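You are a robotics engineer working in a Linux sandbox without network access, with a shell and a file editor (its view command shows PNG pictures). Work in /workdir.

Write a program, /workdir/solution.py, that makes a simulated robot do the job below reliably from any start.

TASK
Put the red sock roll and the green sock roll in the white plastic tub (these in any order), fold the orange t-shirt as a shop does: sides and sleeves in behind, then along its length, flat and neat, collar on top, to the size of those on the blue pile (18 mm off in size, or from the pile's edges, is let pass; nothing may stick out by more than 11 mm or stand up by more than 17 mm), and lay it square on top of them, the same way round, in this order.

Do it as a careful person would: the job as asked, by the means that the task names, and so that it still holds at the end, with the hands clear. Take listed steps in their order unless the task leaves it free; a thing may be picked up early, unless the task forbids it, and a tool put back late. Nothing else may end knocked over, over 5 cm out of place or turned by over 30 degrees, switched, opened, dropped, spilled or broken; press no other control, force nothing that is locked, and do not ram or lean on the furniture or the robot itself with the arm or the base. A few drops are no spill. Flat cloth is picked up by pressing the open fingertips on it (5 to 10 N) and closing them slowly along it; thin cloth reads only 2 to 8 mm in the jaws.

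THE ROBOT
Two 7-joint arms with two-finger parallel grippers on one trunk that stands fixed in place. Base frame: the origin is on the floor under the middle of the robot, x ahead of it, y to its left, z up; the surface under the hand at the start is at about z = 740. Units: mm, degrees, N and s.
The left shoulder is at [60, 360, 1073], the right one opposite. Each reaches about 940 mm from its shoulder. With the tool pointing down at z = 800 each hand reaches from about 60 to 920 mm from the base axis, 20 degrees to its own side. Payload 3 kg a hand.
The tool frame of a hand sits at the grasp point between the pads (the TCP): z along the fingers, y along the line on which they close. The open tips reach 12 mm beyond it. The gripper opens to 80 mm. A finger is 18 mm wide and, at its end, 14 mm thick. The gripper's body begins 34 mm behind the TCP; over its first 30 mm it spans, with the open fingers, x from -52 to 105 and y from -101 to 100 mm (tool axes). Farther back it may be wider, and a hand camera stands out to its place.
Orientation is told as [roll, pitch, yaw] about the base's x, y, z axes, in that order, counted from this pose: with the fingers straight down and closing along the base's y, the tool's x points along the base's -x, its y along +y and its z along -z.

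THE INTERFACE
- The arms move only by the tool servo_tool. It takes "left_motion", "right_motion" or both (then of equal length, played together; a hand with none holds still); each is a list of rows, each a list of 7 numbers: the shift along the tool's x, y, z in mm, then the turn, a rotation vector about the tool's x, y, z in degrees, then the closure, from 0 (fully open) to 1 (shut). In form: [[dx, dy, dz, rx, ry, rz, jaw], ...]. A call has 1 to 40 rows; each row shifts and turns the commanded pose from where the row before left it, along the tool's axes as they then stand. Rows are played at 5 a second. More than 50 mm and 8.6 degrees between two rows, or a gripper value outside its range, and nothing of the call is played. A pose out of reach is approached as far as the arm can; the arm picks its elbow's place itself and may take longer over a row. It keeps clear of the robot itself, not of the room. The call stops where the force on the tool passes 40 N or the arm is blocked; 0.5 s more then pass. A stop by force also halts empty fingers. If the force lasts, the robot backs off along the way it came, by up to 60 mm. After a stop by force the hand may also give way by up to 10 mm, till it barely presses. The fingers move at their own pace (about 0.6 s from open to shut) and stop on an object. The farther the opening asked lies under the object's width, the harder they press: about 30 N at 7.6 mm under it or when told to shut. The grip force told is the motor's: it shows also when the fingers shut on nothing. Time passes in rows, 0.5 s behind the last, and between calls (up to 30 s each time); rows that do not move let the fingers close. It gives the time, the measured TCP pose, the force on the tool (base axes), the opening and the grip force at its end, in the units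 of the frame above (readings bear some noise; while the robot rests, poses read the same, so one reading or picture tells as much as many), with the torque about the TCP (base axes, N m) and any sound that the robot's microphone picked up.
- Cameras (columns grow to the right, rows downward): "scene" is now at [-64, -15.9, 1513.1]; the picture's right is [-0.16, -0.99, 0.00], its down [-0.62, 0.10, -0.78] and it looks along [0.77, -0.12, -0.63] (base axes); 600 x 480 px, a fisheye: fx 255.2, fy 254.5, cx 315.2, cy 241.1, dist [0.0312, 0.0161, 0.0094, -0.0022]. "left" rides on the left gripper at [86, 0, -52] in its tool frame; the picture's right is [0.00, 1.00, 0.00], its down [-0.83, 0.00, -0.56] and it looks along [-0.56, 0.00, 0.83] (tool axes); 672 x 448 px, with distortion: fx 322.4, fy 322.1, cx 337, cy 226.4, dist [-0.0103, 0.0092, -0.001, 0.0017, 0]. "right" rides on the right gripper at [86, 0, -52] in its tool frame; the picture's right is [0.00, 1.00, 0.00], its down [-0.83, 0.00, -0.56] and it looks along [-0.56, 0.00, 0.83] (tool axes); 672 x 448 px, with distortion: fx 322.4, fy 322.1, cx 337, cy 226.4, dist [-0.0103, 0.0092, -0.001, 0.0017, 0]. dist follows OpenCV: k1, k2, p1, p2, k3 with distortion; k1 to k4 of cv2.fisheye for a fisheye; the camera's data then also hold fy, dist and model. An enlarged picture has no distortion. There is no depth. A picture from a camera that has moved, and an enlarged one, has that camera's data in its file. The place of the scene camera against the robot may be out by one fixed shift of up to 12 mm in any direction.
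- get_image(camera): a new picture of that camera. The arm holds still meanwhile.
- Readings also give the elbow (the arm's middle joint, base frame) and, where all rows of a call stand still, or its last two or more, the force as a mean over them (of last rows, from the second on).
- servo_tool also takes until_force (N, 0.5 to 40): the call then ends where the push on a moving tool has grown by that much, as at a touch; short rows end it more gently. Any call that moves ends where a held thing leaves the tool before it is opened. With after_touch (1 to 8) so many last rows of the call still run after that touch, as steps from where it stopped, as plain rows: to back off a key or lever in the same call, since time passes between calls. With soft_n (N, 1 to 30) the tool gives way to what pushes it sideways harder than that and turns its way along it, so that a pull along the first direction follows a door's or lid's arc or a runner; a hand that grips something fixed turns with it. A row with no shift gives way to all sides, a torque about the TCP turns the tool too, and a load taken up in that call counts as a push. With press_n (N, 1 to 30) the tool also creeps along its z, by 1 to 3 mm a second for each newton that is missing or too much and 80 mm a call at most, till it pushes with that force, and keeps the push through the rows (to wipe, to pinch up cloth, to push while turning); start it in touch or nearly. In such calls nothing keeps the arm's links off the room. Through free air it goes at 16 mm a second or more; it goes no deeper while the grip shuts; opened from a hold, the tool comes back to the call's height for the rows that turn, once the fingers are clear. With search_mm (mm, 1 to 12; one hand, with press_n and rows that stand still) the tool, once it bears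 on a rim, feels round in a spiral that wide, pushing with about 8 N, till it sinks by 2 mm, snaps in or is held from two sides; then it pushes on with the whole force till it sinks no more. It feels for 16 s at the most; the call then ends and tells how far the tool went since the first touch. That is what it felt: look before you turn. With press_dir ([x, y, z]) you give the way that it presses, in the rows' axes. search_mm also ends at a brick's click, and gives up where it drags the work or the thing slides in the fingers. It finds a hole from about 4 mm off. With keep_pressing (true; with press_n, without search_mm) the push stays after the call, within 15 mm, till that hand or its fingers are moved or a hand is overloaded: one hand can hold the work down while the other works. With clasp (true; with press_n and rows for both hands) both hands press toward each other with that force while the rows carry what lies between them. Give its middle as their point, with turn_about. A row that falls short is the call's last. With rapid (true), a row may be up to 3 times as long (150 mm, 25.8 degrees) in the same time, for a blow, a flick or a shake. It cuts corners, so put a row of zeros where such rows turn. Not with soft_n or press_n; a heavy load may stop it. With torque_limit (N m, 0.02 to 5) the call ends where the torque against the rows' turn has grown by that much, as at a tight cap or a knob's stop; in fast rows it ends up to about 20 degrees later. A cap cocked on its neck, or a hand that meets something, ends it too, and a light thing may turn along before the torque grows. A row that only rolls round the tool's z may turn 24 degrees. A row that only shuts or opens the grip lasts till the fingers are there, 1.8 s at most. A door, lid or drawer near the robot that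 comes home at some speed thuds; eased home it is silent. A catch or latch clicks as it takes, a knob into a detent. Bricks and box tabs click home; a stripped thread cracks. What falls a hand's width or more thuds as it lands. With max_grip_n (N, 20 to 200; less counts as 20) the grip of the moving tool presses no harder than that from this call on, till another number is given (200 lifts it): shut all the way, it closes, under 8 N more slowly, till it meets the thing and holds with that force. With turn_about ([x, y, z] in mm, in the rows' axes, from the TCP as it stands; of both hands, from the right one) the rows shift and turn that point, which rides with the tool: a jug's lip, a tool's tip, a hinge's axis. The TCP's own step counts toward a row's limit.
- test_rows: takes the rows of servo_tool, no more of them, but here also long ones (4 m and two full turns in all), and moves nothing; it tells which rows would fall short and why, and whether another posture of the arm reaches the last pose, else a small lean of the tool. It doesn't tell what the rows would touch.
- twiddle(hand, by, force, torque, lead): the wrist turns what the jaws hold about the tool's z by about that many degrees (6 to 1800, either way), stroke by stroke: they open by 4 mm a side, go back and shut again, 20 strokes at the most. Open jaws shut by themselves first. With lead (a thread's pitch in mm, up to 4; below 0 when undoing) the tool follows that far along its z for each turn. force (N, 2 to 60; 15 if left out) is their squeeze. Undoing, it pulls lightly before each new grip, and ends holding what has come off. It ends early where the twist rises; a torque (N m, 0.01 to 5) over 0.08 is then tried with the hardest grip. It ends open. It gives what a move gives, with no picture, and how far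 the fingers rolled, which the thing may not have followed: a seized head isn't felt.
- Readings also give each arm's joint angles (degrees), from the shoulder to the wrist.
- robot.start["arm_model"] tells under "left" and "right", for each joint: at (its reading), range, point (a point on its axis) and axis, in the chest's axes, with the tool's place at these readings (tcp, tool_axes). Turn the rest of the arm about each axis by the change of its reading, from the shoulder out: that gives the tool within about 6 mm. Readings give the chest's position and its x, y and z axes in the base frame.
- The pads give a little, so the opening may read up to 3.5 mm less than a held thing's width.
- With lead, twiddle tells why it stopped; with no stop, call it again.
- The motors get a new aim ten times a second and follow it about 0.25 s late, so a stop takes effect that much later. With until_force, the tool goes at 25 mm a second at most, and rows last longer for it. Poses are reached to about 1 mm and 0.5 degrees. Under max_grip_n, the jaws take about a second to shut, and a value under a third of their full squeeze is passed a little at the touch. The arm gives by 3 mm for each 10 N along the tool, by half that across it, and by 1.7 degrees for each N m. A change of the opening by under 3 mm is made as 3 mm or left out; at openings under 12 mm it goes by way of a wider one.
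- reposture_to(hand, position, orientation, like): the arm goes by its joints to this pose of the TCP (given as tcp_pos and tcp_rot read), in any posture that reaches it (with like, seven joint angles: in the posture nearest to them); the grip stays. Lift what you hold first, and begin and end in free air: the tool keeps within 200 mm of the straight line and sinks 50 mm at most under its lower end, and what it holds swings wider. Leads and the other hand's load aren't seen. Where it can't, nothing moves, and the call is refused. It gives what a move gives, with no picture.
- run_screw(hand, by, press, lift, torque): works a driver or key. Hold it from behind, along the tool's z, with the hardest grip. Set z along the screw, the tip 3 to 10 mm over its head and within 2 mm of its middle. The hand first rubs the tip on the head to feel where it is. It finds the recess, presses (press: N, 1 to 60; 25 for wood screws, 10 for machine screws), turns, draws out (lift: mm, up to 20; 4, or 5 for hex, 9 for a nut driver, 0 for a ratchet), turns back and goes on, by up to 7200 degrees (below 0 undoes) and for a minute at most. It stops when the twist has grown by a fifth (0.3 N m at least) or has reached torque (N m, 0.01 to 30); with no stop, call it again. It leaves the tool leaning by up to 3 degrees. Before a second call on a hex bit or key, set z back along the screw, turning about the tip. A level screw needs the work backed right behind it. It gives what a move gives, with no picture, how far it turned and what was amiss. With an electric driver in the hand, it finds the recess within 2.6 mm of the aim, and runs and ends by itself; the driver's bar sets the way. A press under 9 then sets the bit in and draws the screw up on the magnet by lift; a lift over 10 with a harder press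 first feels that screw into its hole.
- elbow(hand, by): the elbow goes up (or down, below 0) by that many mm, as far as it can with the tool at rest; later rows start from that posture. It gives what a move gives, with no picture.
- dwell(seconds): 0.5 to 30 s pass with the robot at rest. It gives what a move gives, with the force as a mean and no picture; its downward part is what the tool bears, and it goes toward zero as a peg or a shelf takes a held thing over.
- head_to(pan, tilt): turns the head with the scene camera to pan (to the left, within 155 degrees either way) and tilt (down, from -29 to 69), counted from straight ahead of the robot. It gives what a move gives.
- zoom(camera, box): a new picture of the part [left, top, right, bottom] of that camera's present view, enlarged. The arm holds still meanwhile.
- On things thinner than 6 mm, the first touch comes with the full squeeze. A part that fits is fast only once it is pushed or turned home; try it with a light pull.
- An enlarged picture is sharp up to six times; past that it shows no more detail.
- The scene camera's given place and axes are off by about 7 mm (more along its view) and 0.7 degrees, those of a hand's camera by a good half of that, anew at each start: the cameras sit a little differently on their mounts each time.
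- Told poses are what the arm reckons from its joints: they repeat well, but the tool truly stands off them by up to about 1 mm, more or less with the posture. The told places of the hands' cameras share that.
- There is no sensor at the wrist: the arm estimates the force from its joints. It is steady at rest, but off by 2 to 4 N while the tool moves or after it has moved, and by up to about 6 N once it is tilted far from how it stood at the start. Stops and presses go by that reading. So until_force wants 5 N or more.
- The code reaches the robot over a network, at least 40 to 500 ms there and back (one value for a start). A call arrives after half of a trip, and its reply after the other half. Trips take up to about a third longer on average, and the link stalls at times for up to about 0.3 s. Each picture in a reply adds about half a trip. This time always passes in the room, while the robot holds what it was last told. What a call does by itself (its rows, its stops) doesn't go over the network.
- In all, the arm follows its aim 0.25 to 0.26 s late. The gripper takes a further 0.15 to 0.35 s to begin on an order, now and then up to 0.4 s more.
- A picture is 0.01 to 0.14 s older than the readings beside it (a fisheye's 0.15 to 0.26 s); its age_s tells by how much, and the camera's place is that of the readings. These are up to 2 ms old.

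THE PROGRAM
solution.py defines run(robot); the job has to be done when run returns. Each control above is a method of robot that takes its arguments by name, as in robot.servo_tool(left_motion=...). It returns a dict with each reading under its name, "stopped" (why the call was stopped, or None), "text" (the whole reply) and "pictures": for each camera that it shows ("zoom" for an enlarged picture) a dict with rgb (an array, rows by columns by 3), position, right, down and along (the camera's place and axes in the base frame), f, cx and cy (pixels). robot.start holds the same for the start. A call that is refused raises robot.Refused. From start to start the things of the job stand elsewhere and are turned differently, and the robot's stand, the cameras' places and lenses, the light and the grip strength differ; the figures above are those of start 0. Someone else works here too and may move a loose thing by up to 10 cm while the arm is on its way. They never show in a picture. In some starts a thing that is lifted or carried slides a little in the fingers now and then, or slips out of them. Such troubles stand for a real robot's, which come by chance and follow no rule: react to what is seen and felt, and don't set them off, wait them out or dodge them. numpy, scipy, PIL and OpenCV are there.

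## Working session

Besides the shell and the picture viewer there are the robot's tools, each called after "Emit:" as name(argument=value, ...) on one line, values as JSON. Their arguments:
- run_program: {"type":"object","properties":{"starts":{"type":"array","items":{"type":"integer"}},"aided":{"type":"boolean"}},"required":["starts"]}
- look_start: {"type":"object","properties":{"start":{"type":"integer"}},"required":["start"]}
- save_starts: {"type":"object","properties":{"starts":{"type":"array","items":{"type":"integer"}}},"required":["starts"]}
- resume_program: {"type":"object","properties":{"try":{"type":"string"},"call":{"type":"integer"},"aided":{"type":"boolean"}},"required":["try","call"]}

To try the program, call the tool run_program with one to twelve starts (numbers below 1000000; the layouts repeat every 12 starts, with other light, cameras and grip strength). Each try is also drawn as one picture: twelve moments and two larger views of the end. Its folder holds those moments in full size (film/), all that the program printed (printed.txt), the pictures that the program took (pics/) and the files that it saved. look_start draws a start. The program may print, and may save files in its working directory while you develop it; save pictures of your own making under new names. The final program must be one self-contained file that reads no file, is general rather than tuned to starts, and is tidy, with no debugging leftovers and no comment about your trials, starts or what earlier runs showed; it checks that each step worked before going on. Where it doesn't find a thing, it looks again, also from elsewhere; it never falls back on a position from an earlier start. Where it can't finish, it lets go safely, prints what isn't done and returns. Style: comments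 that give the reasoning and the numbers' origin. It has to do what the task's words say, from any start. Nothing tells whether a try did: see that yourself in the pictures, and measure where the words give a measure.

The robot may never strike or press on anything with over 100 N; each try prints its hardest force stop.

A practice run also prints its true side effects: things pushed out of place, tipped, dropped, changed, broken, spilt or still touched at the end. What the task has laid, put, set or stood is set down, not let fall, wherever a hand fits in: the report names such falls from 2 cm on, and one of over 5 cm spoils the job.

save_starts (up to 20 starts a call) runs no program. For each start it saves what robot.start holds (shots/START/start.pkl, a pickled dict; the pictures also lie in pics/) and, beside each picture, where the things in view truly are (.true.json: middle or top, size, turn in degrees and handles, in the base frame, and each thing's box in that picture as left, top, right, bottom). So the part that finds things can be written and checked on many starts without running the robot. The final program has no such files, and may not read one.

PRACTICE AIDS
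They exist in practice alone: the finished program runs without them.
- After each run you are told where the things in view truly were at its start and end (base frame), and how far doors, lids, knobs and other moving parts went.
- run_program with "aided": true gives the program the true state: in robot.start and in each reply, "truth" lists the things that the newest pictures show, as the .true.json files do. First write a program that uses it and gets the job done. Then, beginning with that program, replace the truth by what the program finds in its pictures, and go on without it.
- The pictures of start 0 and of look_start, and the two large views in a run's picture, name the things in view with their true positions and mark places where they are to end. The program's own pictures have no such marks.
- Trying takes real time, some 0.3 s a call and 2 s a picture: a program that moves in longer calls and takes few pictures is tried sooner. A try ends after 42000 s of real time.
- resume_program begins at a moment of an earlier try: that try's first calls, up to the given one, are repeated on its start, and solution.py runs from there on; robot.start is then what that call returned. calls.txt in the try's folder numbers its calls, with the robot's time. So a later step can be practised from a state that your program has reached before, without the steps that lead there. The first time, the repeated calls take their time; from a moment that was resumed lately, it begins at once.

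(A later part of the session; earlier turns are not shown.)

```bash
cd /workdir; cat src/h_open.py src/j_run.py
```

```text
# ---------------------------------------------------------------- opening the shirt out
# The lowest point of a hanging cloth is a corner, and a cloth that is trailed onto the table lies
# with that corner bare at its end. From a cuff it is the opposite corner of the hem. Held by
# those two, the other sleeve hangs free, and its shoulder is on the same side as the hem corner.
# Held by that shoulder and that corner, the whole shirt hangs open.

DIAGONAL = 520.0                              # cuff to hem corner is 577 mm, less the grips and some slack
FOLD = 116.0                                  # a fold pinched here comes to lie 100 mm aside
SHOULDER_GRIP, HEM_GRIP = (FOLD, 44.0), (FOLD, LENGTH - 14)       # a whole finger inside the edge
SIDE_SPAN = HEM_GRIP[1] - SHOULDER_GRIP[1]
CUFF_HANG = CUFF[0][0] + FOLD - RIDGE         # how low the far cuff hangs from a fold's line
HEM_AT = (290.0, 318.0)                       # in this range of y both hands can pinch the hem nearly upright
FARTHEST = 878.0                              # reach along the table from the shoulder, leaning 33 degrees
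PILE_WAITS = -425.0                           # here the pile is clear of the open shirt and of the hands
FITS = 3.0                                    # a flat part fits the pattern to 1 or 2 mm, any other to 4 or more
FRONT_RING = 0.04                             # the front's collar seam reads 0.07 to 0.09, plain cloth 0.015


def empty_basket(cell):
    """Lift the heap out and trail it onto the table between the pile and the basket."""
    arms = cell.arms
    for height in (53.0, 35.0, 20.0, 20.0, None):
        picture = cell.view("left", cell.boxes["basket"].middle[1], -6.0)
        basket = cell.find("basket", "left", picture)
        cloth = points_of(opened(plan(picture, TABLE + 40, coloured(picture, "orange")) > 0.5, 5))
        cloth = cloth[basket.gap(cloth) < -12]
        if len(cloth) * GRID ** 2 < 400:
            return
        if height is None:
            raise Trouble("the shirt is still in the basket")
        middle = cloth[np.argmin(np.linalg.norm(cloth - cloth.mean(0), axis=1))]
        along, aside = basket.local(middle)
        middle = basket.middle + np.clip(along, -120, 120) * heading(basket.turn) + np.clip(aside, -65, 65) * across(heading(basket.turn))
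        grip = pose(middle, TABLE + height, basket.turn, PINCH)
        begin = max(cell.boxes["pile"].corners()[:, 1].max() + 50, -300.0)
        last = pose((660.0, basket.corners()[:, 1].min() - 70), TABLE + 60, 0.0, SHUT)
        try:
            arms.must({"left": changed(grip, z=CLEAR), "right": cell.parked("right")}, {"left": grip, "speed": 25},
                      {"left": changed(grip, opening=SHUT)})
            if arms.holds("left"):
                # The heap hangs 250 mm low. It goes down more gently than 45 degrees, so its end trails.
                carry(cell, {"left": pose(middle, TABLE + 350, 0.0, SHUT)}, {"left": changed(last, xy=(660.0, begin), z=TABLE + 300)},
                      {"left": changed(last, xy=(660.0, begin + 15), z=TABLE + 265)}, {"left": last, "speed": 40}, *release({"left": last}))
        except Trouble as trouble:
            print("emptying the basket:", trouble)
            let_go(cell)


def make_room(cell):
    """Push the basket and the pile out of the way, and choose where along the table the shirt is to lie."""
    basket = cell.boxes["basket"]
    cell.move_basket(basket.moved((905 + basket.length / 2, max(basket.middle[1], 240.0)), 0.0), 25.0)
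    pile = cell.find("pile", "right")
    home = cell.home.setdefault("pile", pile)
    if pile.middle[1] > PILE_WAITS + 25 or abs(pile.turn - home.turn) > 25:
        cell.return_pile("pile", home.moved((home.middle[0] - 10, min(home.middle[1], PILE_WAITS)), home.turn))
    # While the shirt is spread, its shoulder has to pass the tub.
    passing = cell.boxes["tub"].corners()[:, 1].max() + 50 + LENGTH - SHOULDER_GRIP[1]
    hem = min(max(HEM_AT[0], passing), cell.left_edge - 20)
    cell.lane, cell.hem = hem - (LENGTH - HEM_GRIP[1]) - SIDE_SPAN / 2, min(hem, HEM_AT[1])


def holding(hand, x, y, height):
    """A leg for one hand that holds the shirt."""
    return {hand: pose((x, y), TABLE + height, -55.0 * SIDE[hand], SHUT)}


def hang(cell, hand, y):
    """The legs that hang the shirt from one hand. From a corner it hangs 550 mm low, and has to pass over the pile."""
    here = cell.arms.at(hand)
    return [{hand: changed(here, z=max(here[2], TABLE + 150)), OTHER[hand]: cell.parked(OTHER[hand])}, holding(hand, 700, y, 610)]


def let_go(cell):
    """Set down what the hands hold, and open them."""
    arms = cell.arms
    held = {h: arms.at(h) for h in HANDS if arms.holds(h)}
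    if len(held) == 2 and all(p[2] < TABLE + 230 and p[0] > cell.front for p in held.values()):
        level = max([TABLE] + [box.top for box in cell.obstacles() for p in held.values() if box.gap(p) < 110])
        arms.go({**{h: changed(p, z=min(p[2], level + 25)) for h, p in held.items()}, "speed": 20}, until_force=10)
        arms.go({h: changed(arms.at(h), opening=OPEN) for h in held})
    hand = keep_one(cell)
    if hand:
        # The shirt is trailed to the right, so that the end that was held lies bare on that side.
        last = holding(hand, 660, max(-110.0, cell.boxes["pile"].corners()[:, 1].max() + 120), 60)
        carry(cell, *hang(cell, hand, 100.0), holding(hand, 700, 190, 440), last, *release(last))
        cell.rest()


def take_end(cell, hand):
    """Trail the shirt from the hand toward that hand's side, and take its end with the other."""
    other, side = OTHER[hand], SIDE[hand]

    def spot(x, y, height):
        return holding(hand, x, 20.0 + y * side, height)

    def end():
        return look(cell, other, 20.0 - 80 * side, TABLE + 4).tip(heading(-100 * side))

    carry(cell, *hang(cell, hand, 20.0 - 80 * side), {**spot(720, -110, 590), "rows": 2}, spot(690, 60, 480), spot(650, 220, 390), spot(600, 330, 280))
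    tip, inward = end()
    if tip[1] * side > 150:                   # folded, or held near its middle, it does not reach the table from there
        carry(cell, {other: cell.parked(other)}, spot(690, 30, 280), spot(620, 310, 70))
        tip, inward = end()
    pinch_tip(cell, other, tip, inward)


def pair(x, y, span, height, lead=(0.0, 0.0), yaw=85.0):
    """Both shut hands side by side about y. The left one is ahead by lead, in x and in height."""
    return {"left": pose((x + lead[0], y + span / 2), TABLE + height + lead[1], -yaw, SHUT),
            "right": pose((x, y - span / 2), TABLE + height, yaw, SHUT)}


def draw_apart(cell, place, span):
    """Lift the shirt to place(span). Returns that span, or a smaller one if the cloth comes taut before."""
    arms = cell.arms

    def apart():
        return np.linalg.norm(arms.at("left")[:2] - arms.at("right")[:2])

    carry(cell, {h: changed(arms.at(h), z=max(arms.at(h)[2], TABLE + 80)) for h in HANDS}, place(min(apart(), span - 10)))
    return span if carry(cell, {**place(span), "speed": 5}, until_force=10) else apart() - 12


def lay_diagonal(cell, y, span):
    """Trail the part below the taut diagonal onto the table, away from its edge, and let the right hand go."""
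    # That part hangs 340 mm low. Its end is drawn over the table's front edge, which smooths it.
    end = {"left": pose((860.0, y + span / 2 - 30), TABLE + 75, -85.0, SHUT), "right": pose((830.0, y - span / 2 + 40), TABLE + 60, 85.0, SHUT)}
    carry(cell, pair(cell.front - 40, y, span, 400), pair(cell.front - 40, y, span, 270), pair(660, y, span, 170),
          pair(825, y + 10, span - 20, 95), end, *release({"right": end["right"]}))


def find_shirt(cell):
    """A sight of the whole shirt, wherever it lies on the table."""
    for hand, y in (("right", -120.0), ("left", 150.0), ("right", -400.0), ("left", 400.0)):
        try:
            sight = look(cell, hand, y, TABLE + 6)
        except Trouble:
            continue
        middle = sight.points[:, 1].mean()
        return sight if abs(middle - y) < 120 else look(cell, "left" if middle > 0 else "right", middle, TABLE + 6)
    raise Lost("the shirt is not on the table")


def take_by_side(cell):
    """End with the right hand on a shoulder and the left on the hem corner below it."""
    arms = cell.arms
    y = max(60.0, cell.boxes["pile"].corners()[:, 1].max() + 255)
    for attempt in range(8):
        try:
            if not any(arms.holds(h) for h in HANDS):
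                pinch_tip(cell, "right", *find_shirt(cell).tip(heading(-90 - 25 * (attempt % 3))))
            hand = "right" if arms.holds("right") else "left"
            take_end(cell, hand)
            span = draw_apart(cell, lambda span: pair(720, 40, span, 420), DIAGONAL)
            note("diagonal", span)
            if span < LENGTH - 15:            # the first grip was not on an end of the shirt, but the second is
                carry(cell, {hand: changed(arms.at(hand), opening=OPEN)}, {hand: cell.parked(hand)})
                continue
            lay_diagonal(cell, y, span)
            sight = look(cell, "right", y - 90)
            lie, corner = sight.fit(SLEEVE_PART, -1, 38.0, 45.0), sight.tip(heading(180))
            note("sleeve", lie, corner[0])
            if lie.misfit < FITS:
                return pinch(cell, right=pinch_pose(cell, "right", lie.at((-FOLD, SHOULDER_GRIP[1])), lie.turn, slack=30.0))
            if corner[0][1] > y:
                # The right hand had a shoulder, not a cuff. What hung lowest is the hem corner below that shoulder.
                pinch_tip(cell, "right", *sight.tip(heading(-50)))
                arms.must(*release({"left": arms.at("left")}))
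                return pinch_tip(cell, "left", *corner)
            let_go(cell)                      # the right hand had the hem: it now takes the other end
        except Trouble as trouble:
            print("opening the shirt:", trouble)
            if attempt % 2:
                let_go(cell)
            else:
                keep_one(cell)
    raise Trouble("the shirt could not be opened out")


def spread(cell, lead, further):
    """Draw the shirt over the table's front edge, away from the robot, which smooths its near side.

    What lay beyond the grips comes to lie on top. The left hand is ahead by lead along the cloth if it
    holds the hem's corner, not the fold's line. The right one ends that much further on than the left.
    """
    def at(x, height, slope):
        poses = pair(cell.front + x, cell.lane, span, height, lead * heading(slope))
        farthest = shoulder("right")[0] + np.sqrt(FARTHEST ** 2 - (poses["right"][1] - shoulder("right")[1]) ** 2)
        poses["right"][0] = min(poses["right"][0] + further * max(x, 0) / 300, farthest)
        return poses

    span = draw_apart(cell, lambda span: pair(620, cell.lane, span, CUFF_HANG + 40, (0.0, lead)), SIDE_SPAN)
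    note("span", span)
    if lead and TOPPLE:
        # A corner that lay folded on top still leans on the cloth. It drops off when that overhangs.
        carry(cell, at(70, 300, 90), at(280, 210, 55), {**at(280, 212, 55), "rows": 2}, at(90, CUFF_HANG + 70, 90))
    end = at(300 if lead else 310, 35, 35)
    carry(cell, at(-60, CUFF_HANG + 20, 90), at(-60, 200, 90), at(70, 120, 55), {**at(260, 70, 40), "speed": 40},
          {**end, "speed": 25}, *release(end))


def open_out(cell):
    """Lay the shirt face down with its collar to the right and its far side folded in.

    Returns the sight of it, and the lies of its near sleeve and of its near hem corner.
    """
    cell.arms.raise_elbows()
    take_by_side(cell)
    spread(cell, 60.0, 0.0)
    for turned in range(4):
        sight = look(cell, "left", cell.lane - 20)
        top, hem = sight.fit(TOP_PART, -1, 90.0, 30.0), sight.fit(HEM_PART, -1, 90.0, 30.0)
        right, left = top.at((-FOLD, SHOULDER_GRIP[1])), hem.at((-FOLD, HEM_GRIP[1]))
        span, misfit = np.linalg.norm(left - right), max(top.misfit, hem.misfit)
        note("spread", top, hem, span, sight.ring(top))
        # If the shirt is smooth, its two ends agree on how it lies, to 3 degrees and 17 mm.
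        smooth = abs(top.turn - hem.turn) < 5.5 and np.linalg.norm(top.origin - hem.origin) < 30
        if turned and smooth and sight.ring(top) < FRONT_RING and misfit < FITS:
            return sight, top, hem
        if turned == 3 or misfit > FITS + 1.5 or not SIDE_SPAN - 80 < span < SIDE_SPAN + 25:
            break
        # Taken by the near fold's line and spread again, the shirt turns over with that side folded in.
        ridge = bearing(left - right)
        pinch(cell, right=pinch_pose(cell, "right", right, ridge), left=pinch_pose(cell, "left", left, ridge - 180))
        spread(cell, 0.0, 52.0)               # far enough for the near cuff to come onto the table
    raise Trouble("the shirt does not lie open")


# ---------------------------------------------------------------- the job

ATTEMPTS = 4


def take_off_pile(cell):
    """If the shirt lies on the pile, trail it onto the table to the left. Hung from a corner of its fold, it comes undone."""
    pile = cell.boxes["pile"]
    for _ in range(3):
        try:
            points = look(cell, "right", pile.middle[1], pile.top + 10).points
        except Trouble:
            return
        points = points[pile.gap(points) < -28]
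        if len(points) * GRID ** 2 < 1000:
            return
        spot = points[np.argmax(points @ heading(pile.turn + 135))]
        pinch(cell, plies=2, right=pinch_pose(cell, "right", spot, pile.turn + 90, slack=40.0, level=pile.top))
        last = holding("right", 640, 240, 90)
        carry(cell, {"right": changed(cell.arms.at("right"), z=TABLE + 470), "left": cell.parked("left")},
              holding("right", 690, -20, 450), holding("right", 690, 0, 380), last, *release(last))


def fold_and_stack(cell, leeway):
    """One attempt, from the shirt lying anyhow. Its measures may be off by the leeway beyond what the task lets pass."""
    if "basket" in cell.home:
        take_off_pile(cell)
    else:
        empty_basket(cell)
    make_room(cell)
    fold_near_side(cell, *open_out(cell))
    collar = fold_in_half(cell, leeway)
    check_packet(*see_packet(cell, collar)[:2], leeway)
    bring_pile(cell, collar)
    turn_onto_pile(cell, collar)
    check_stack(cell, leeway)
    cell.return_pile("full pile", cell.home["pile"])
    check_stack(cell, 0.0)


def stack_shirt(cell):
    for left in reversed(range(ATTEMPTS)):
        try:
            # With no attempt left, a fold that is roughly right is better than none.
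            return fold_and_stack(cell, 0.0 if left else 20.0)
        except Trouble as trouble:
            if not left:
                raise
            print("The shirt is taken up again:", trouble)
            let_go(cell)


def put_back(cell):
    """Return what was pushed aside. The task lets 50 mm and 30 degrees pass."""
    def astray(name):
        box, home = cell.boxes[name], cell.home.get(name, cell.boxes[name])
        return np.linalg.norm(box.middle - home.middle) > 38 or abs(wrap(box.turn - home.turn)) > 20

    if astray("basket"):
        cell.move_basket(cell.home["basket"], 28.0)
    if astray("pile"):
        cell.return_pile("full pile", cell.home["pile"])
    for name in ("basket", "pile"):
        if astray(name):
            raise Trouble("the %s is out of place" % name)


def check_socks(cell):
    if len(socks_in_tub(cell, over_tub(cell, "right", OPEN))) < len(SOCKS):
        put_socks_away(cell)


def run(robot):
    cell = Cell(robot)
    try:
        cell.survey()
    except Trouble as trouble:
        print("Nothing is done:", trouble)
        return
    for step, undone in ((put_socks_away, "The sock rolls are not both in the tub"),
                         (stack_shirt, "The shirt does not lie neatly folded on the pile"),
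                         (put_back, "What was pushed aside is not all back"),
                         (check_socks, "The sock rolls are not both seen in the tub at the end")):
        try:
            step(cell)
            cell.rest()
        except (Trouble, Lost) as trouble:
            print("%s: %s" % (undone, trouble))
            try:
                let_go(cell)
            except Trouble:
                cell.arms.go({h: changed(cell.arms.at(h), opening=OPEN) for h in HANDS})
```

```bash
cd /workdir; cat src/i_fold.py src/x20.py src/spy.py src/starts.py build.sh
```

```text
# ---------------------------------------------------------------- folding
# The shirt lies face down along the table, collar to the right, with its far side folded in.
# The near side is folded in too, then the hem is laid on the shoulders, so the sleeves stay flat.
# Held by both corners of its open end, the packet cannot come undone: it is turned over onto the pile.

WIDTH = 210.0                                 # the pile's shirts look 205 to 215 mm wide
PACKET = 238.0                                # and 228 to 244 mm long
SIZE_PLAY, STICK_OUT = 15.0, 11.0             # of the task's 18 mm, 3 are left for errors of measuring
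INSET = 18.0                                  # the near fold lies this far inside the table's edge
LOOP = 9.0                                    # cloth that goes into the round of a fold
SIDE_DEPTH, SIDE_PINCH, SIDE_HEIGHT = 12.0, 30.0, 28.0
CREASES = 196.0                               # from fold to fold; their rounds add about 10 mm
APART = 178.0                                 # least distance at which the arms pass each other
STANCE = {"left": (0.0, 0.0, 20.0), "right": (8.0, -6.0, 27.0)}
FAR_POSTURE, NEAR_POSTURE = [10, 40, 10, 88, -20, 40, -160], [0, 10, 0, 145, -25, -5, 25]    # elbows up and out
CANT = 3.0
HEM_PINCH, HEM_SHORT, HEM_LIFT, HEM_HEIGHT = 36.0, 26.0, 200.0, 34.0
END_PINCH, END_FROM, END_HEIGHT = 46.0, 19.0, 32.0
ROOM = 85.0
LAY_ON, LAY_LEFT = 5.0, 2.0


def fold_near_side(cell, sight, top, hem):
    """Draw the shirt in by its near cuff and hem corner, and lay that side over.

    Each hand gathers the edge into a ridge that runs along the fold, which unfolds when it is let go.
    """
    span = (60.0, LENGTH - 20)
    fold = top.at(np.c_[sight.edge(top, 1, *span), span])
    lie = Lie(fold[0], bearing(fold[1] - fold[0]))
    grips = {"right": top.at((SIDE_DEPTH + 4 - CUFF[0][0], CUFF[0][1] + 3)), "left": hem.at((SIDE_DEPTH - HALF_WIDTH, LENGTH - 11))}
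    for grip in grips.values():               # the outer finger has to come down on the table
        grip[0] = max(grip[0], cell.front + 5 + SIDE_PINCH / 2)
    aside, down = (dict(zip(grips, v)) for v in lie.pattern(list(grips.values())).T)
    flap = {h: -aside[h] - SIDE_PINCH / 2 - CREASES for h in HANDS}   # from the fold to the inner finger
    note("far fold", top.pattern(fold[0]), hem.pattern(fold[1]), lie, flap["right"], flap["left"], grips["right"])
    if not (110 < flap["right"] < 185 and 30 < flap["left"] < 95):
        raise Trouble("the far side is not folded as it should be")
    pinch(cell, plies=2, **{h: pinch_pose(cell, h, grips[h], lie.turn - 180 * (h == "left"), SIDE_PINCH) for h in HANDS})
    held = {h: cell.arms.at(h) for h in HANDS}

    def at(share, rise, speed):
        return {**{h: pose((cell.front + INSET - flap[h] + share * (2 * flap[h] - LOOP), cell.hem - 11 - down["left"] + down[h]),
                           TABLE + 14 + (SIDE_HEIGHT - 14) * share + rise * (flap[h] - 18), p[3] + 90 - lie.turn, SHUT) for h, p in held.items()}, "speed": speed}

    # The arc stays a tenth inside the circle about the fold, so that the rest of the shirt is not pulled.
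    end = canted(at(1, 0, 18), heading(0))
    carry(cell, {h: changed(p, z=TABLE + 14) for h, p in held.items()}, at(0, 0, 26), at(0.12, 0.55, 30), at(0.5, 0.85, 30),
          canted(at(0.85, 0.55, 30), heading(0), 0.5), end, *lay_off(end, heading(0)))


def pinch_end(cell, far, lie, sides, edge, opening):
    """Pinch both corners of an end of the folded shirt, the hand far behind the other.

    The outer fingers come down that far down the lie. Returns the poses, and how much cloth lies between
    there and the inner fingers. The arms pass each other only with their cameras turned away from each
    other, if the far hand leans no more than its reach needs and the near one leans back.
    """
    arms, inward = cell.arms, -np.sign(edge)
    asides = np.mean(sides) + np.array([0.5, -0.5]) * max(APART, sides[1] - sides[0] - 36)
    grips = {}
    for hand, aside, turn, least in zip((far, OTHER[far]), asides, STANCE[far], (0.0, STANCE[far][2])):
        spot = lie.at((aside, edge + inward * opening / 2))
        turn += lie.turn - 90
        # A small cant brings the outer finger down to the table while the inner one is on the cloth.
        # A leaning finger touches with its rear corner.
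        poses = [touching(pose(spot + min(tilt, 8) * heading(turn), TABLE, turn - 180 * SIDE[hand] * (hand == far), opening,
                               inward * CANT * across(heading(turn)) + tilt * heading(turn))) for tilt in np.arange(least, 36.0)]
        grips[hand] = next((p for p in poses if wrist_distance(hand, p) <= WRIST_REACH - 7), poses[-1])
    ready = {h: changed(p, xy=p[:2] + (0, 150 * SIDE[h]), z=CLEAR + 60) for h, p in grips.items()}
    for hand in sorted(HANDS, key=lambda h: -SIDE[h] * ready[h][1]):
        arms.reposture(hand, ready[hand], FAR_POSTURE if hand == far else NEAR_POSTURE)
    arms.must(ready)
    arms.raise_elbows()
    used = pinch(cell, **grips)
    held = {h: arms.at(h) for h in HANDS}
    return ({h: changed(p, lean=p[4:6] - inward * CANT * heading(lie.turn)) for h, p in held.items()},
            {h: (opening + used[h]) / 2 for h in HANDS})


def lengthwise(sight):
    """The box round a folded shirt that lies along the table, and a lie at its middle."""
    box = box_round(sight.points, TABLE).turned_like(90.0)
    return box, Lie(box.middle, box.turn)


def shifted(held, before, after, places, **leg):
    """A leg that takes hands, held on a lie before, to places (aside, down, z) on the lie after, turned with it."""
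    turn = after.turn - before.turn
    return {**{h: pose(after.at(places[h][:2]), places[h][2], p[3] + turn, SHUT, p[4] * heading(turn) + p[5] * across(heading(turn)))
               for h, p in held.items()}, **leg}


def see_collar(cell, guess, sides_in_view):
    """The lie of the strip's collar end, which the far hand's camera sees past the hem that it holds."""
    sight = Sight(cell.picture("left"), TABLE + 4, cell.front - 20)
    aside, down = guess.pattern(sight.points).T
    tips = np.sort(down[np.abs(aside) < 80])[3] - GRID
    band = aside[(down > tips + 40) & (down < tips + 70) & (np.abs(aside) < 135)]
    return Lie(guess.at((np.percentile(band, [0.5, 99.5]).mean() if sides_in_view else 0.0, tips)), guess.turn)


def fold_in_half(cell, leeway):
    """Take the hem and lay it on the shoulders."""
    sight = look(cell, "left", cell.hem - 150, TABLE + 8)
    box, lie = lengthwise(sight)
    near, far = (sight.edge(lie, side, -200.0, 220.0) for side in (-1, 1))
    note("strip", box, near, far, far - near, [sight.ends(lie, aside)[1] for aside in range(-80, 81, 20)])
    if np.abs(far - near - WIDTH).max() > 20 + leeway or box.width > WIDTH + 35 + leeway or abs(box.length - LENGTH - 6) > 20 + leeway:
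        raise Trouble("the sides are not folded as they should be")
    hem = np.median([sight.ends(lie, aside)[1] for aside in range(-80, 81, 20)])
    held, bites = pinch_end(cell, "left", lie, (near[1], far[1]), hem + 2, HEM_PINCH)
    asides = {h: lie.pattern(p[:2])[0] - (near[1] + far[1]) / 2 for h, p in held.items()}
    # The cloth in the pinch unfolds forward when it is let go.
    ends = {h: HEM_SHORT + bites[h] - 2 for h in HANDS}

    def at(collar, back, height, speed):
        return shifted(held, lie, collar, {h: (asides[h], ends[h] + back, TABLE + height) for h in HANDS}, speed=speed)

    # Lifted high and to the left, the hem draws the strip along, which makes room for the pile.
    collar = Lie((cell.front + INSET + WIDTH / 2 - 2, -5.0), 90.0)
    first = {**{h: changed(p, z=TABLE + 30) for h, p in held.items()}, "speed": 16}
    held["right"][4] = min(held["right"][4] + 5, 32.0)    # higher up, the near hand needs more lean to pass the far arm
    # On a low arch the stiff strip would push its own collar along.
    carry(cell, first, at(collar, 290, 100, 34), at(collar, 300, HEM_LIFT, 34), at(collar, 215, 205, 38), at(collar, 120, 178, 38))
    collar = see_collar(cell, collar, True)
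    note("collar", collar)
    carry(cell, at(collar, 45, 115, 34))
    collar = see_collar(cell, collar, False)
    note("collar", collar)
    forward = -heading(collar.turn)
    end = canted(at(collar, 0, HEM_HEIGHT, 18), forward)
    carry(cell, canted(at(collar, 10, 66, 26), forward, 0.55), end, *lay_off(end, forward))
    cell.rest()
    return collar


def check_packet(sight, box, leeway):
    """The folded shirt has the pile's size, and nothing sticks out of it."""
    sides = sight.sides(box)
    usual = np.median(sides, axis=1)
    lengths, widths = np.array([box.length, usual[0] + usual[2]]), np.array([box.width, usual[1] + usual[3]])
    out = (np.array([box.length, box.width] * 2) / 2 - usual).max()
    note("neat", box, lengths, widths, out, (usual - sides.min(1)).max())
    if np.abs(lengths - PACKET).max() > SIZE_PLAY + leeway or np.abs(widths - WIDTH - 6).max() > SIZE_PLAY + 2 + leeway:
        raise Trouble("the shirt is not folded to the pile's size")
    if out > STICK_OUT + leeway or (usual - sides.min(1)).max() > 22 + leeway:
        raise Trouble("the folded shirt's edges are not straight")


def see_packet(cell, collar):
    sight = Sight(cell.view_down("left", collar.at((0.0, 70.0)), TABLE + 40), TABLE + 12, cell.front - 20)
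    return sight, *lengthwise(sight)


# ---------------------------------------------------------------- stacking

def bring_pile(cell, collar):
    """Push the pile to within the left hand's reach, but leave room for the hands at the packet's open end."""
    cell.travel(left=cell.parked("left"))
    pile = cell.find("pile", "right")
    goal = pile.moved((min(pile.middle[0], cell.front + 155), collar.origin[1] - ROOM - 15 - pile.width / 2), 3.0)
    cell.slide_pile("pile", goal, 16.0)
    note("pile", cell.boxes["pile"], goal)
    cell.rest()


def left_behind(cell, hand, lie, spot):
    """Whether the hand's camera sees cloth on the table just outside of the spot that it has lifted."""
    picture = cell.picture(hand)
    flat = lie.at(lie.pattern(spot) + np.mgrid[-6:37:3.0, -22:0:3.0].reshape(2, -1).T * (SIDE[hand], 1))
    columns, rows = project(picture, np.c_[flat, np.full(len(flat), TABLE + 3)])
    share = map_coordinates(coloured(picture, "orange"), [rows, columns], order=1).mean()
    note("behind", share)
    return share > 0.15


def turn_onto_pile(cell, collar):
    """Take the packet by the corners of its open end, and turn it over onto the pile."""
    for deeper in (0.0, 14.0, None):
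        if deeper is None:
            raise Trouble("the shoulders do not come up with the hem")
        sight, box, lie = see_packet(cell, collar)
        near, far = (sight.edge(lie, side, -90.0, 90.0) for side in (-1, 1))
        note("packet", box, near, far, far - near, [sight.ends(lie, a) for a in (-85, -57, 0, 57, 85)], lie.pattern(collar.origin))
        tips = lie.pattern(collar.origin)[1] if not deeper else min(sight.ends(lie, aside)[0] for aside in (-57, 57)) - 3
        held, bites = pinch_end(cell, "right", lie, (near[0], far[0]), tips + END_FROM, END_PINCH + deeper)
        middle = lie.at(((near[0] + far[0]) / 2, np.mean([lie.pattern(p[:2])[1] for p in held.values()])))
        asides = {h: Lie(middle, lie.turn).pattern(p[:2])[0] for h, p in held.items()}

        def lifted(xy, turned, height, speed):
            return shifted(held, lie, Lie(xy, lie.turn - turned), {h: (asides[h], 0.0, TABLE + height) for h in HANDS}, speed=speed)

        # The hands begin to turn as they rise, since the arms would meet higher up.
        onward = heading(lie.turn)
        carry(cell, {**{h: changed(p, z=TABLE + 25) for h, p in held.items()}, "speed": 14}, lifted(middle + 34 * onward, 11, 95, 26))
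        if not any([left_behind(cell, h, lie, held[h][:2]) for h in HANDS]):
            break
        back = canted(lifted(middle + (END_PINCH / 2 + 10) * onward, 0, HEM_HEIGHT, 20), -onward, 0.6)
        carry(cell, back, *lay_off(back, -onward))
        cell.rest()
    pile = cell.boxes["pile"]
    goal = Lie(pile.middle, pile.turn)
    fold = np.median([sight.ends(lie, aside)[1] for aside in range(-80, 81, 20)])
    reaches = {h: fold - (tips + END_FROM + bites[h]) for h in HANDS}      # from the fold to the inner fingers
    hang = np.mean(list(reaches.values())) + 20
    ends = {h: reaches[h] - PACKET / 2 + LAY_ON for h in HANDS}
    top = pile.top - TABLE + hang + 22
    note("laying", fold, tips, hang, ends["left"], ends["right"])

    def laying(back, height, speed):
        places = {h: (asides[h] - LAY_LEFT, ends[h] - back * hang, pile.top + max(height * hang, END_HEIGHT)) for h in HANDS}
        return canted(shifted(held, lie, goal, places, speed=speed), heading(goal.turn), 1 - height)

    # The fold comes down 20 mm short of its place, and is drawn there while the hands still bear most of the weight.
    # The rest of the way is that of a hanging chain that is laid down without sliding.
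    carry(cell, lifted(middle + 25 * onward, 33, 170, 32), lifted(middle - 10 * onward, 55, top, 32),
          lifted(goal.at((0.0, -box.length / 2 - 20)), lie.turn - goal.turn, top, 30))
    end = laying(0, 0, 18)
    carry(cell, laying(1.04, 0.97, 20), laying(0.74, 0.86, 30), laying(0.41, 0.65, 30), laying(0.2, 0.43, 30), laying(0.065, 0.24, 24),
          end, *lay_off(end, heading(goal.turn)))
    cell.rest()


def see_stack(cell):
    """A sight of the shirt on the pile, its box, and the pile's box.

    The shirt hides most of the pile, which is taken to have moved just as far as its bare parts ask.
    """
    pile = cell.boxes["pile"]
    picture = cell.view_down("right", pile.middle, pile.top + 40)
    blue = coloured(picture, "blue")
    cloth = np.maximum(blue, cv2.dilate(coloured(picture, "orange"), np.ones((5, 5))))
    bare = points_of(opened((plan(picture, pile.top - 5, blue) > 0.5) & (plan(picture, TABLE + 10, cloth) > 0.5), 3))
    bare = bare[pile.gap(bare) < 130]
    if len(bare) > 20:
        rim = cv2.convexHull(bare.astype(np.float32))[:, 0]
        by = least_squares(lambda k: np.r_[np.maximum(pile.moved(pile.middle + k[:2], pile.turn + k[2]).gap(rim), 0), k * (0.15, 0.15, 0.4)], np.zeros(3)).x
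        pile = cell.boxes["pile"] = pile.moved(pile.middle + by[:2], pile.turn + by[2])
    sight = Sight(picture, pile.top + 14, 0.0)
    box = box_round(sight.points, pile.top).turned_like(pile.turn)
    note("stacked", box, pile, len(bare))
    return sight, box, pile


def off_square(box, pile):
    """How far the worst corner of the folded shirt lies from its place, along or across the pile."""
    return np.abs(np.subtract(pile.local(box.corners()), pile.local(box.moved(pile.middle, pile.turn).corners()))).max()


def check_stack(cell, leeway):
    sight, box, pile = see_stack(cell)
    end = Lie(box.middle, box.turn)
    ring = max(sight.ring(Lie(end.at((aside, box.length / 2 - 5)), box.turn + 180)) for aside in (-12, 0, 12))
    note("square", off_square(box, pile), ring)
    check_packet(sight, box, leeway)
    if off_square(box, pile) > SIZE_PLAY + leeway:
        raise Trouble("the shirt does not lie square on the pile")
    if ring < FRONT_RING and not leeway:
        raise Trouble("the collar does not lie flat on top")

import time as _t
def note(what, *a):
    print(what, *[("[%s %.1f m%.1f]" % (x.origin, x.turn, x.misfit)) if isinstance(x, Lie) else "[%s %.1f %.0fx%.0f]" % (x.middle, x.turn, x.length, x.width) if isinstance(x, Box) else str(np.round(np.array(x, float), 3 if np.size(x) == 1 else 0).tolist()) for x in a])

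def which(robot):
    return min(STARTS, key=lambda n: np.linalg.norm(np.array(STARTS[n]) - np.r_[robot.start["left_tcp_pos"], robot.start["right_tcp_pos"]]))

def stereo(cell, hand, box, level, tag="stereo"):
    pictures = [cell.view_down(hand, box.middle + d, level + 40) for d in ((-35, -40), (30, -40), (0, 40))]
    inner = Box(box.middle, box.turn, min(box.length, 260) - 30, min(box.width, 230) - 30, 0)
    H, flat = relief(pictures, inner, level)
    H = cv2.medianBlur((H + 10).astype(np.uint8), 11).astype(float) - 10
    S = cv2.GaussianBlur(H, (0, 0), 3)
    k = np.unravel_index(np.argmax(S), S.shape)
    note(tag, box, np.percentile(H, [10, 50, 80, 95, 99.5]), S.max(), flat[k], box.local(flat[k]))
    return S, flat

class Cutoff(BaseException): pass
_real_run, _check_packet, _check_stack, _half, _go, _carry, _bring = run, check_packet, check_stack, fold_in_half, Arms.go, carry, bring_pile
def check_packet(sight, box, leeway):
    try: _check_packet(sight, box, 0.0)
    except Trouble as t: print("STRICT", t); _check_packet(sight, box, 30.0)

def pat(cell, xy, turn, top, force=20.0, opening=SHUT):
    p = pose(xy, top + 55, turn, opening)
    cell.travel(right=changed(p, z=top + 90))
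    cell.arms.go({"right": p}, {"right": changed(p, z=top + 20), "speed": 14})
    cell.arms.go({"right": cell.arms.at("right"), "rows": 6}, press_n=force)
    cell.arms.go({"right": changed(p, z=top + 45), "speed": 14}, {"right": changed(p, z=top + 90)})

def sweep(cell, lie, aside, a, b, top, height):
    lean = -np.sign(b - a) * 20 * heading(lie.turn)
    p, q = (pose(lie.at((aside, d)), top + height, lie.turn, 20.0, lean) for d in (a, b))
    cell.travel(right=changed(p, z=top + 90))
    cell.arms.go({"right": changed(p, z=top + 55)}, {"right": p, "speed": 14}, {"right": q, "speed": 16}, {"right": changed(q, z=top + 90), "speed": 25})

def flatten(cell, action, box, pile, S, flat):
    lie = Lie(box.middle, pile.turn)
    print("ACTION", action)
    if action == "top":
        S = S.copy()
        for _ in range(3):
            k = np.unravel_index(np.argmax(S), S.shape); print("pat", np.round(box.local(flat[k])), round(S[k]))
            pat(cell, flat[k], pile.turn, pile.top)
            S[np.linalg.norm(flat - flat[k], axis=2) < 55] = 0
    if action == "crease":
        for aside in (-72, 72):
            pat(cell, lie.at((aside, -box.length / 2 + 26)), pile.turn, pile.top, 20.0, 16.0)
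    if action in ("out", "in"):
        for aside in (-68, 68):
            sweep(cell, lie, aside, *((-100, 85) if action == "out" else (20, -125)), pile.top, 22.0)

def check_stack(cell, leeway):
    try: _check_stack(cell, 0.0)
    except Trouble as t: print("STRICT", t)
    sight, box, pile = see_stack(cell)
    S, flat = stereo(cell, "right", box, pile.top)
    if not getattr(cell, "flattened", 0):
        cell.flattened = 1
        cell.travel(right=pose(pile.middle + (-150, 0), pile.top + 80, 0, OPEN, (22, 0))); cell.picture("right"); print("sides")
        for action in ACTIONS:
            flatten(cell, action, box, pile, S, flat)
            sight, box, pile = see_stack(cell)
            S, flat = stereo(cell, "right", box, pile.top)
def fold_in_half(cell, leeway):
    box, lie = lengthwise(look(cell, "left", cell.hem - 150, TABLE + 8))
    for d in (-115, 115):
        stereo(cell, "left", Box(lie.at((0, d)), 90.0, 250, box.width, 0), TABLE, "strip3d")
    cell.late = True
    r = _half(cell, 20.0)
    return r
_spread = spread
def spread(cell, lead, further):
    cell.late = bool(lead); _spread(cell, lead, further); cell.late = False
def bring_pile(cell, collar):
    stereo(cell, "left", see_packet(cell, collar)[1], TABLE, "packet3d")
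    _bring(cell, collar)
def carry(cell, *legs, **k):
    r = _carry(cell, *legs, **k)
    if getattr(cell, "late", 0) and all(cell.arms.holds(h) for h in HANDS): peek(cell, (175, 90, 455, 370))
    return r
_T0 = _t.time()
def _go2(self, *a, **k):
    if _t.time() - _T0 > CUTOFF: raise Cutoff()
    return _go(self, *a, **k)
Arms.go = _go2
CUTOFF = 10500

def run(robot):
    global CREASES, END_PINCH, END_HEIGHT, ACTIONS, TOPPLE
    n = which(robot)
    CREASES = (194.0, 200.0)[n % 2]
    END_PINCH = (46.0, 54.0)[n // 2 % 2]
    END_HEIGHT = (32.0, 26.0)[(n + n // 4) % 2]
    ACTIONS = (("crease", "top", "out"), ("out", "top"), ("top", "in"))[n % 3]
    TOPPLE = n not in (3, 5, 8, 10)
    print("variant", n, CREASES, END_PINCH, END_HEIGHT, ACTIONS, TOPPLE)
    try:
        cell = Cell(robot)
        cell.survey()
        for step in (put_socks_away, stack_shirt):
            try: step(cell); cell.rest()
            except (Trouble, Lost) as t: print("FAILED", t); let_go(cell)
        print("RESTART")
        cell.late = False
        if n % 4 == 3:
            put_back(cell); check_socks(cell); cell.rest()
        else:
            stack_shirt(cell)
    except Cutoff:
        print("CUTOFF")
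    except (Trouble, Lost) as t:
        print("FAILED", t)


import time as _time, json as _json
_LOG = open("log.txt", "a"); _ST = open("state.jsonl", "a")
def print(*a):
    _LOG.write(" ".join(str(x) for x in a) + "\n"); _LOG.flush()
np.set_printoptions(precision=1, suppress=True, linewidth=200)
PEEK = globals().get("PEEK", False)
_CELL = []
_init = Cell.__init__
def _init2(self, robot):
    _init(self, robot); _CELL.append(self)
Cell.__init__ = _init2
def _box(b): return [list(map(float, b.middle)), float(b.turn), float(b.length), float(b.width), float(b.top)]
def _dump(n):
    if _CELL:
        c = _CELL[-1]
        _ST.write(_json.dumps(dict(n=n, errors={h: list(map(float, e)) for h, e in c.errors.items()}, boxes={k: _box(b) for k, b in c.boxes.items()},
            home={k: _box(b) for k, b in getattr(c, "home", {}).items()}, front=None if c.front is None else float(c.front), left_edge=float(min(c.left_edge, 9999)), lane=float(getattr(c, "lane", 0) or 0), hem=float(c.hem or 0),
            yaw={h: float(v) for h, v in c.arms.yaw.items()}, opening={h: float(v) for h, v in c.arms.opening.items()})) + "\n"); _ST.flush()
def restore(robot, s):
    c = Cell(robot); c.errors = {h: np.array(e) for h, e in s["errors"].items()}; c.boxes = {k: Box(*b) for k, b in s["boxes"].items()}
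    c.home = {k: Box(*b) for k, b in s["home"].items()}; c.front = c.arms.front = s["front"]; c.left_edge = s.get("left_edge", 9999); c.lane = s["lane"]; c.hem = s["hem"]; c.arms.yaw = s["yaw"]; c.arms.opening = s["opening"]
    robot._n = s["n"]
    return c
def peek(cell, box=(165, 70, 465, 370)):
    cell.robot.zoom(camera="scene", box=list(box))
class Spy:
    def __init__(self, robot):
        self._r = robot; self.start = robot.start; self.Refused = robot.Refused; self._t = robot.start["time"]; self._n = 0; self._w = _time.time()
    def __getattr__(self, name):
        def call(**k):
            _dump(self._n)
            r = getattr(self._r, name)(**k); self._n += 1
            s = "  #%d %s t=%.1f(+%.1f) w=%.0f" % (self._n, name[:5], r.get("time", self._t), r.get("time", self._t) - self._t, _time.time() - self._w); self._t = r.get("time", self._t)
            if name == "servo_tool":
                s += " %dr " % len(k.get("left_motion") or k.get("right_motion")) + " ".join(n for n in k if "motion" not in n)
                for h in HANDS:
                    if h + "_motion" in k:
                        s += " %s%s%s w%.1f F%s" % (h[0].upper(), np.round(r[h + "_tcp_pos"]).astype(int), np.round(r[h + "_tcp_rot"]).astype(int), r[h + "_width"], np.round(r[h + "_ft_force"]).astype(int)) + " e%s" % np.round(r[h + "_elbow"]).astype(int) + (" q%s" % np.round(r[h + "_joint angles"]).astype(int) if abs(r["left_tcp_pos"][1] - r["right_tcp_pos"][1]) < 100 else "")
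                s += " " + " ".join(l[:170] for l in r["text"].split("\n") if not l.startswith(("time", "left_", "right_", "chest", "head", "left joints", "right joints", "truth", "stops so far")))
            elif name in ("elbow", "reposture_to"):
                h = k["hand"]; s += " %s %s%s e%s q%s " % (h, np.round(r[h + "_tcp_pos"]).astype(int), np.round(r[h + "_tcp_rot"]).astype(int), np.round(r[h + "_elbow"]).astype(int), np.round(r[h + "_joint angles"]).astype(int))
                s += " ".join(l[:170] for l in r["text"].split("\n") if not l.startswith(("time", "left_", "right_", "chest", "head", "left joints", "right joints", "truth", "stops so far")))
            elif name in ("get_image", "zoom"):
                s += " " + k["camera"]
                for t in r.get("truth") or []:
                    if "orange" in t.get("name", "") and t["lies_open"] != 0.19: s += " TRUTH %s top %d open %.2f" % (np.array(t["own_corners"] + [t["neck"]]).astype(int).tolist(), t["top_z"], t["lies_open"]) + (" CORNERS %s" % np.array(t["corners"]).astype(int).tolist() if t["lies_open"] < 0.65 else "")
                    if "blue" in t.get("name", "") and t["centre"][2] > 765: s += " BLUE %s %s" % (t["centre"][:2], t["yaw"])
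            print(s)
            if PEEK and name == "servo_tool" and not set(k) & {"press_n"} and any(0.8 < r[h + "_width"] < 14 and r[h + "_tcp_pos"][2] > 880 for h in HANDS):
                self.zoom(camera="scene", box=[165, 70, 465, 370])
            return r
        return call
_run = run
def run(robot):
    spy = Spy(robot)
    try:
        if robot.start['time'] == 0 and globals().get("HEAD", True): spy.head_to(pan=3, tilt=35)
        _run(spy)
    except Exception:
        import traceback; print(traceback.format_exc()); raise
    finally:
        _dump(spy._n)
STARTS = {0: [545.5, 212.6, 1009.0, 554.6, -268.7, 1054.1], 1: [491.5, 246.2, 1016.5, 484.8, -238.6, 1046.6], 2: [630.7, 153.4, 1027.9, 520.1, -386.0, 1070.1], 3: [590.6, 192.9, 1078.1, 453.2, -250.1, 1059.1], 4: [509.1, 160.0, 1071.2, 579.6, -391.1, 1039.8], 5: [488.6, 231.0, 1041.3, 514.2, -210.0, 1103.0], 6: [494.9, 312.0, 1102.9, 586.3, -130.0, 1047.1], 7: [632.7, 236.1, 1012.6, 591.1, -218.1, 1082.3], 8: [531.1, 284.5, 1080.6, 539.8, -138.9, 1001.5], 9: [496.2, 163.3, 1031.3, 526.0, -207.1, 1048.0], 10: [457.5, 251.2, 1060.6, 390.0, -619.2, 1037.3], 11: [524.5, 148.6, 1073.9, 549.4, -300.8, 1090.0], 12: [485.4, 258.2, 1062.3, 611.2, -235.1, 1056.7], 13: [604.5, 237.2, 1019.7, 591.6, -205.0, 1027.5], 14: [566.4, 95.6, 1105.5, 583.3, -332.5, 1013.5], 15: [643.2, 238.5, 1067.3, 522.7, -262.2, 1103.9], 16: [516.0, 186.2, 1020.0, 610.3, -277.3, 1012.6], 17: [582.9, 203.3, 1080.1, 572.1, -347.0, 1093.2], 18: [421.1, 352.2, 1103.4, 573.2, -154.5, 1096.7], 19: [582.4, 236.3, 1067.0, 575.2, -223.7, 1081.9]}
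#!/bin/sh
# build.sh tail.py [more]  -> dev solution with logging
cd /workdir; cat src/[a-y]_*.py "$@" src/spy.py > solution.py; python3 -m py_compile solution.py
```

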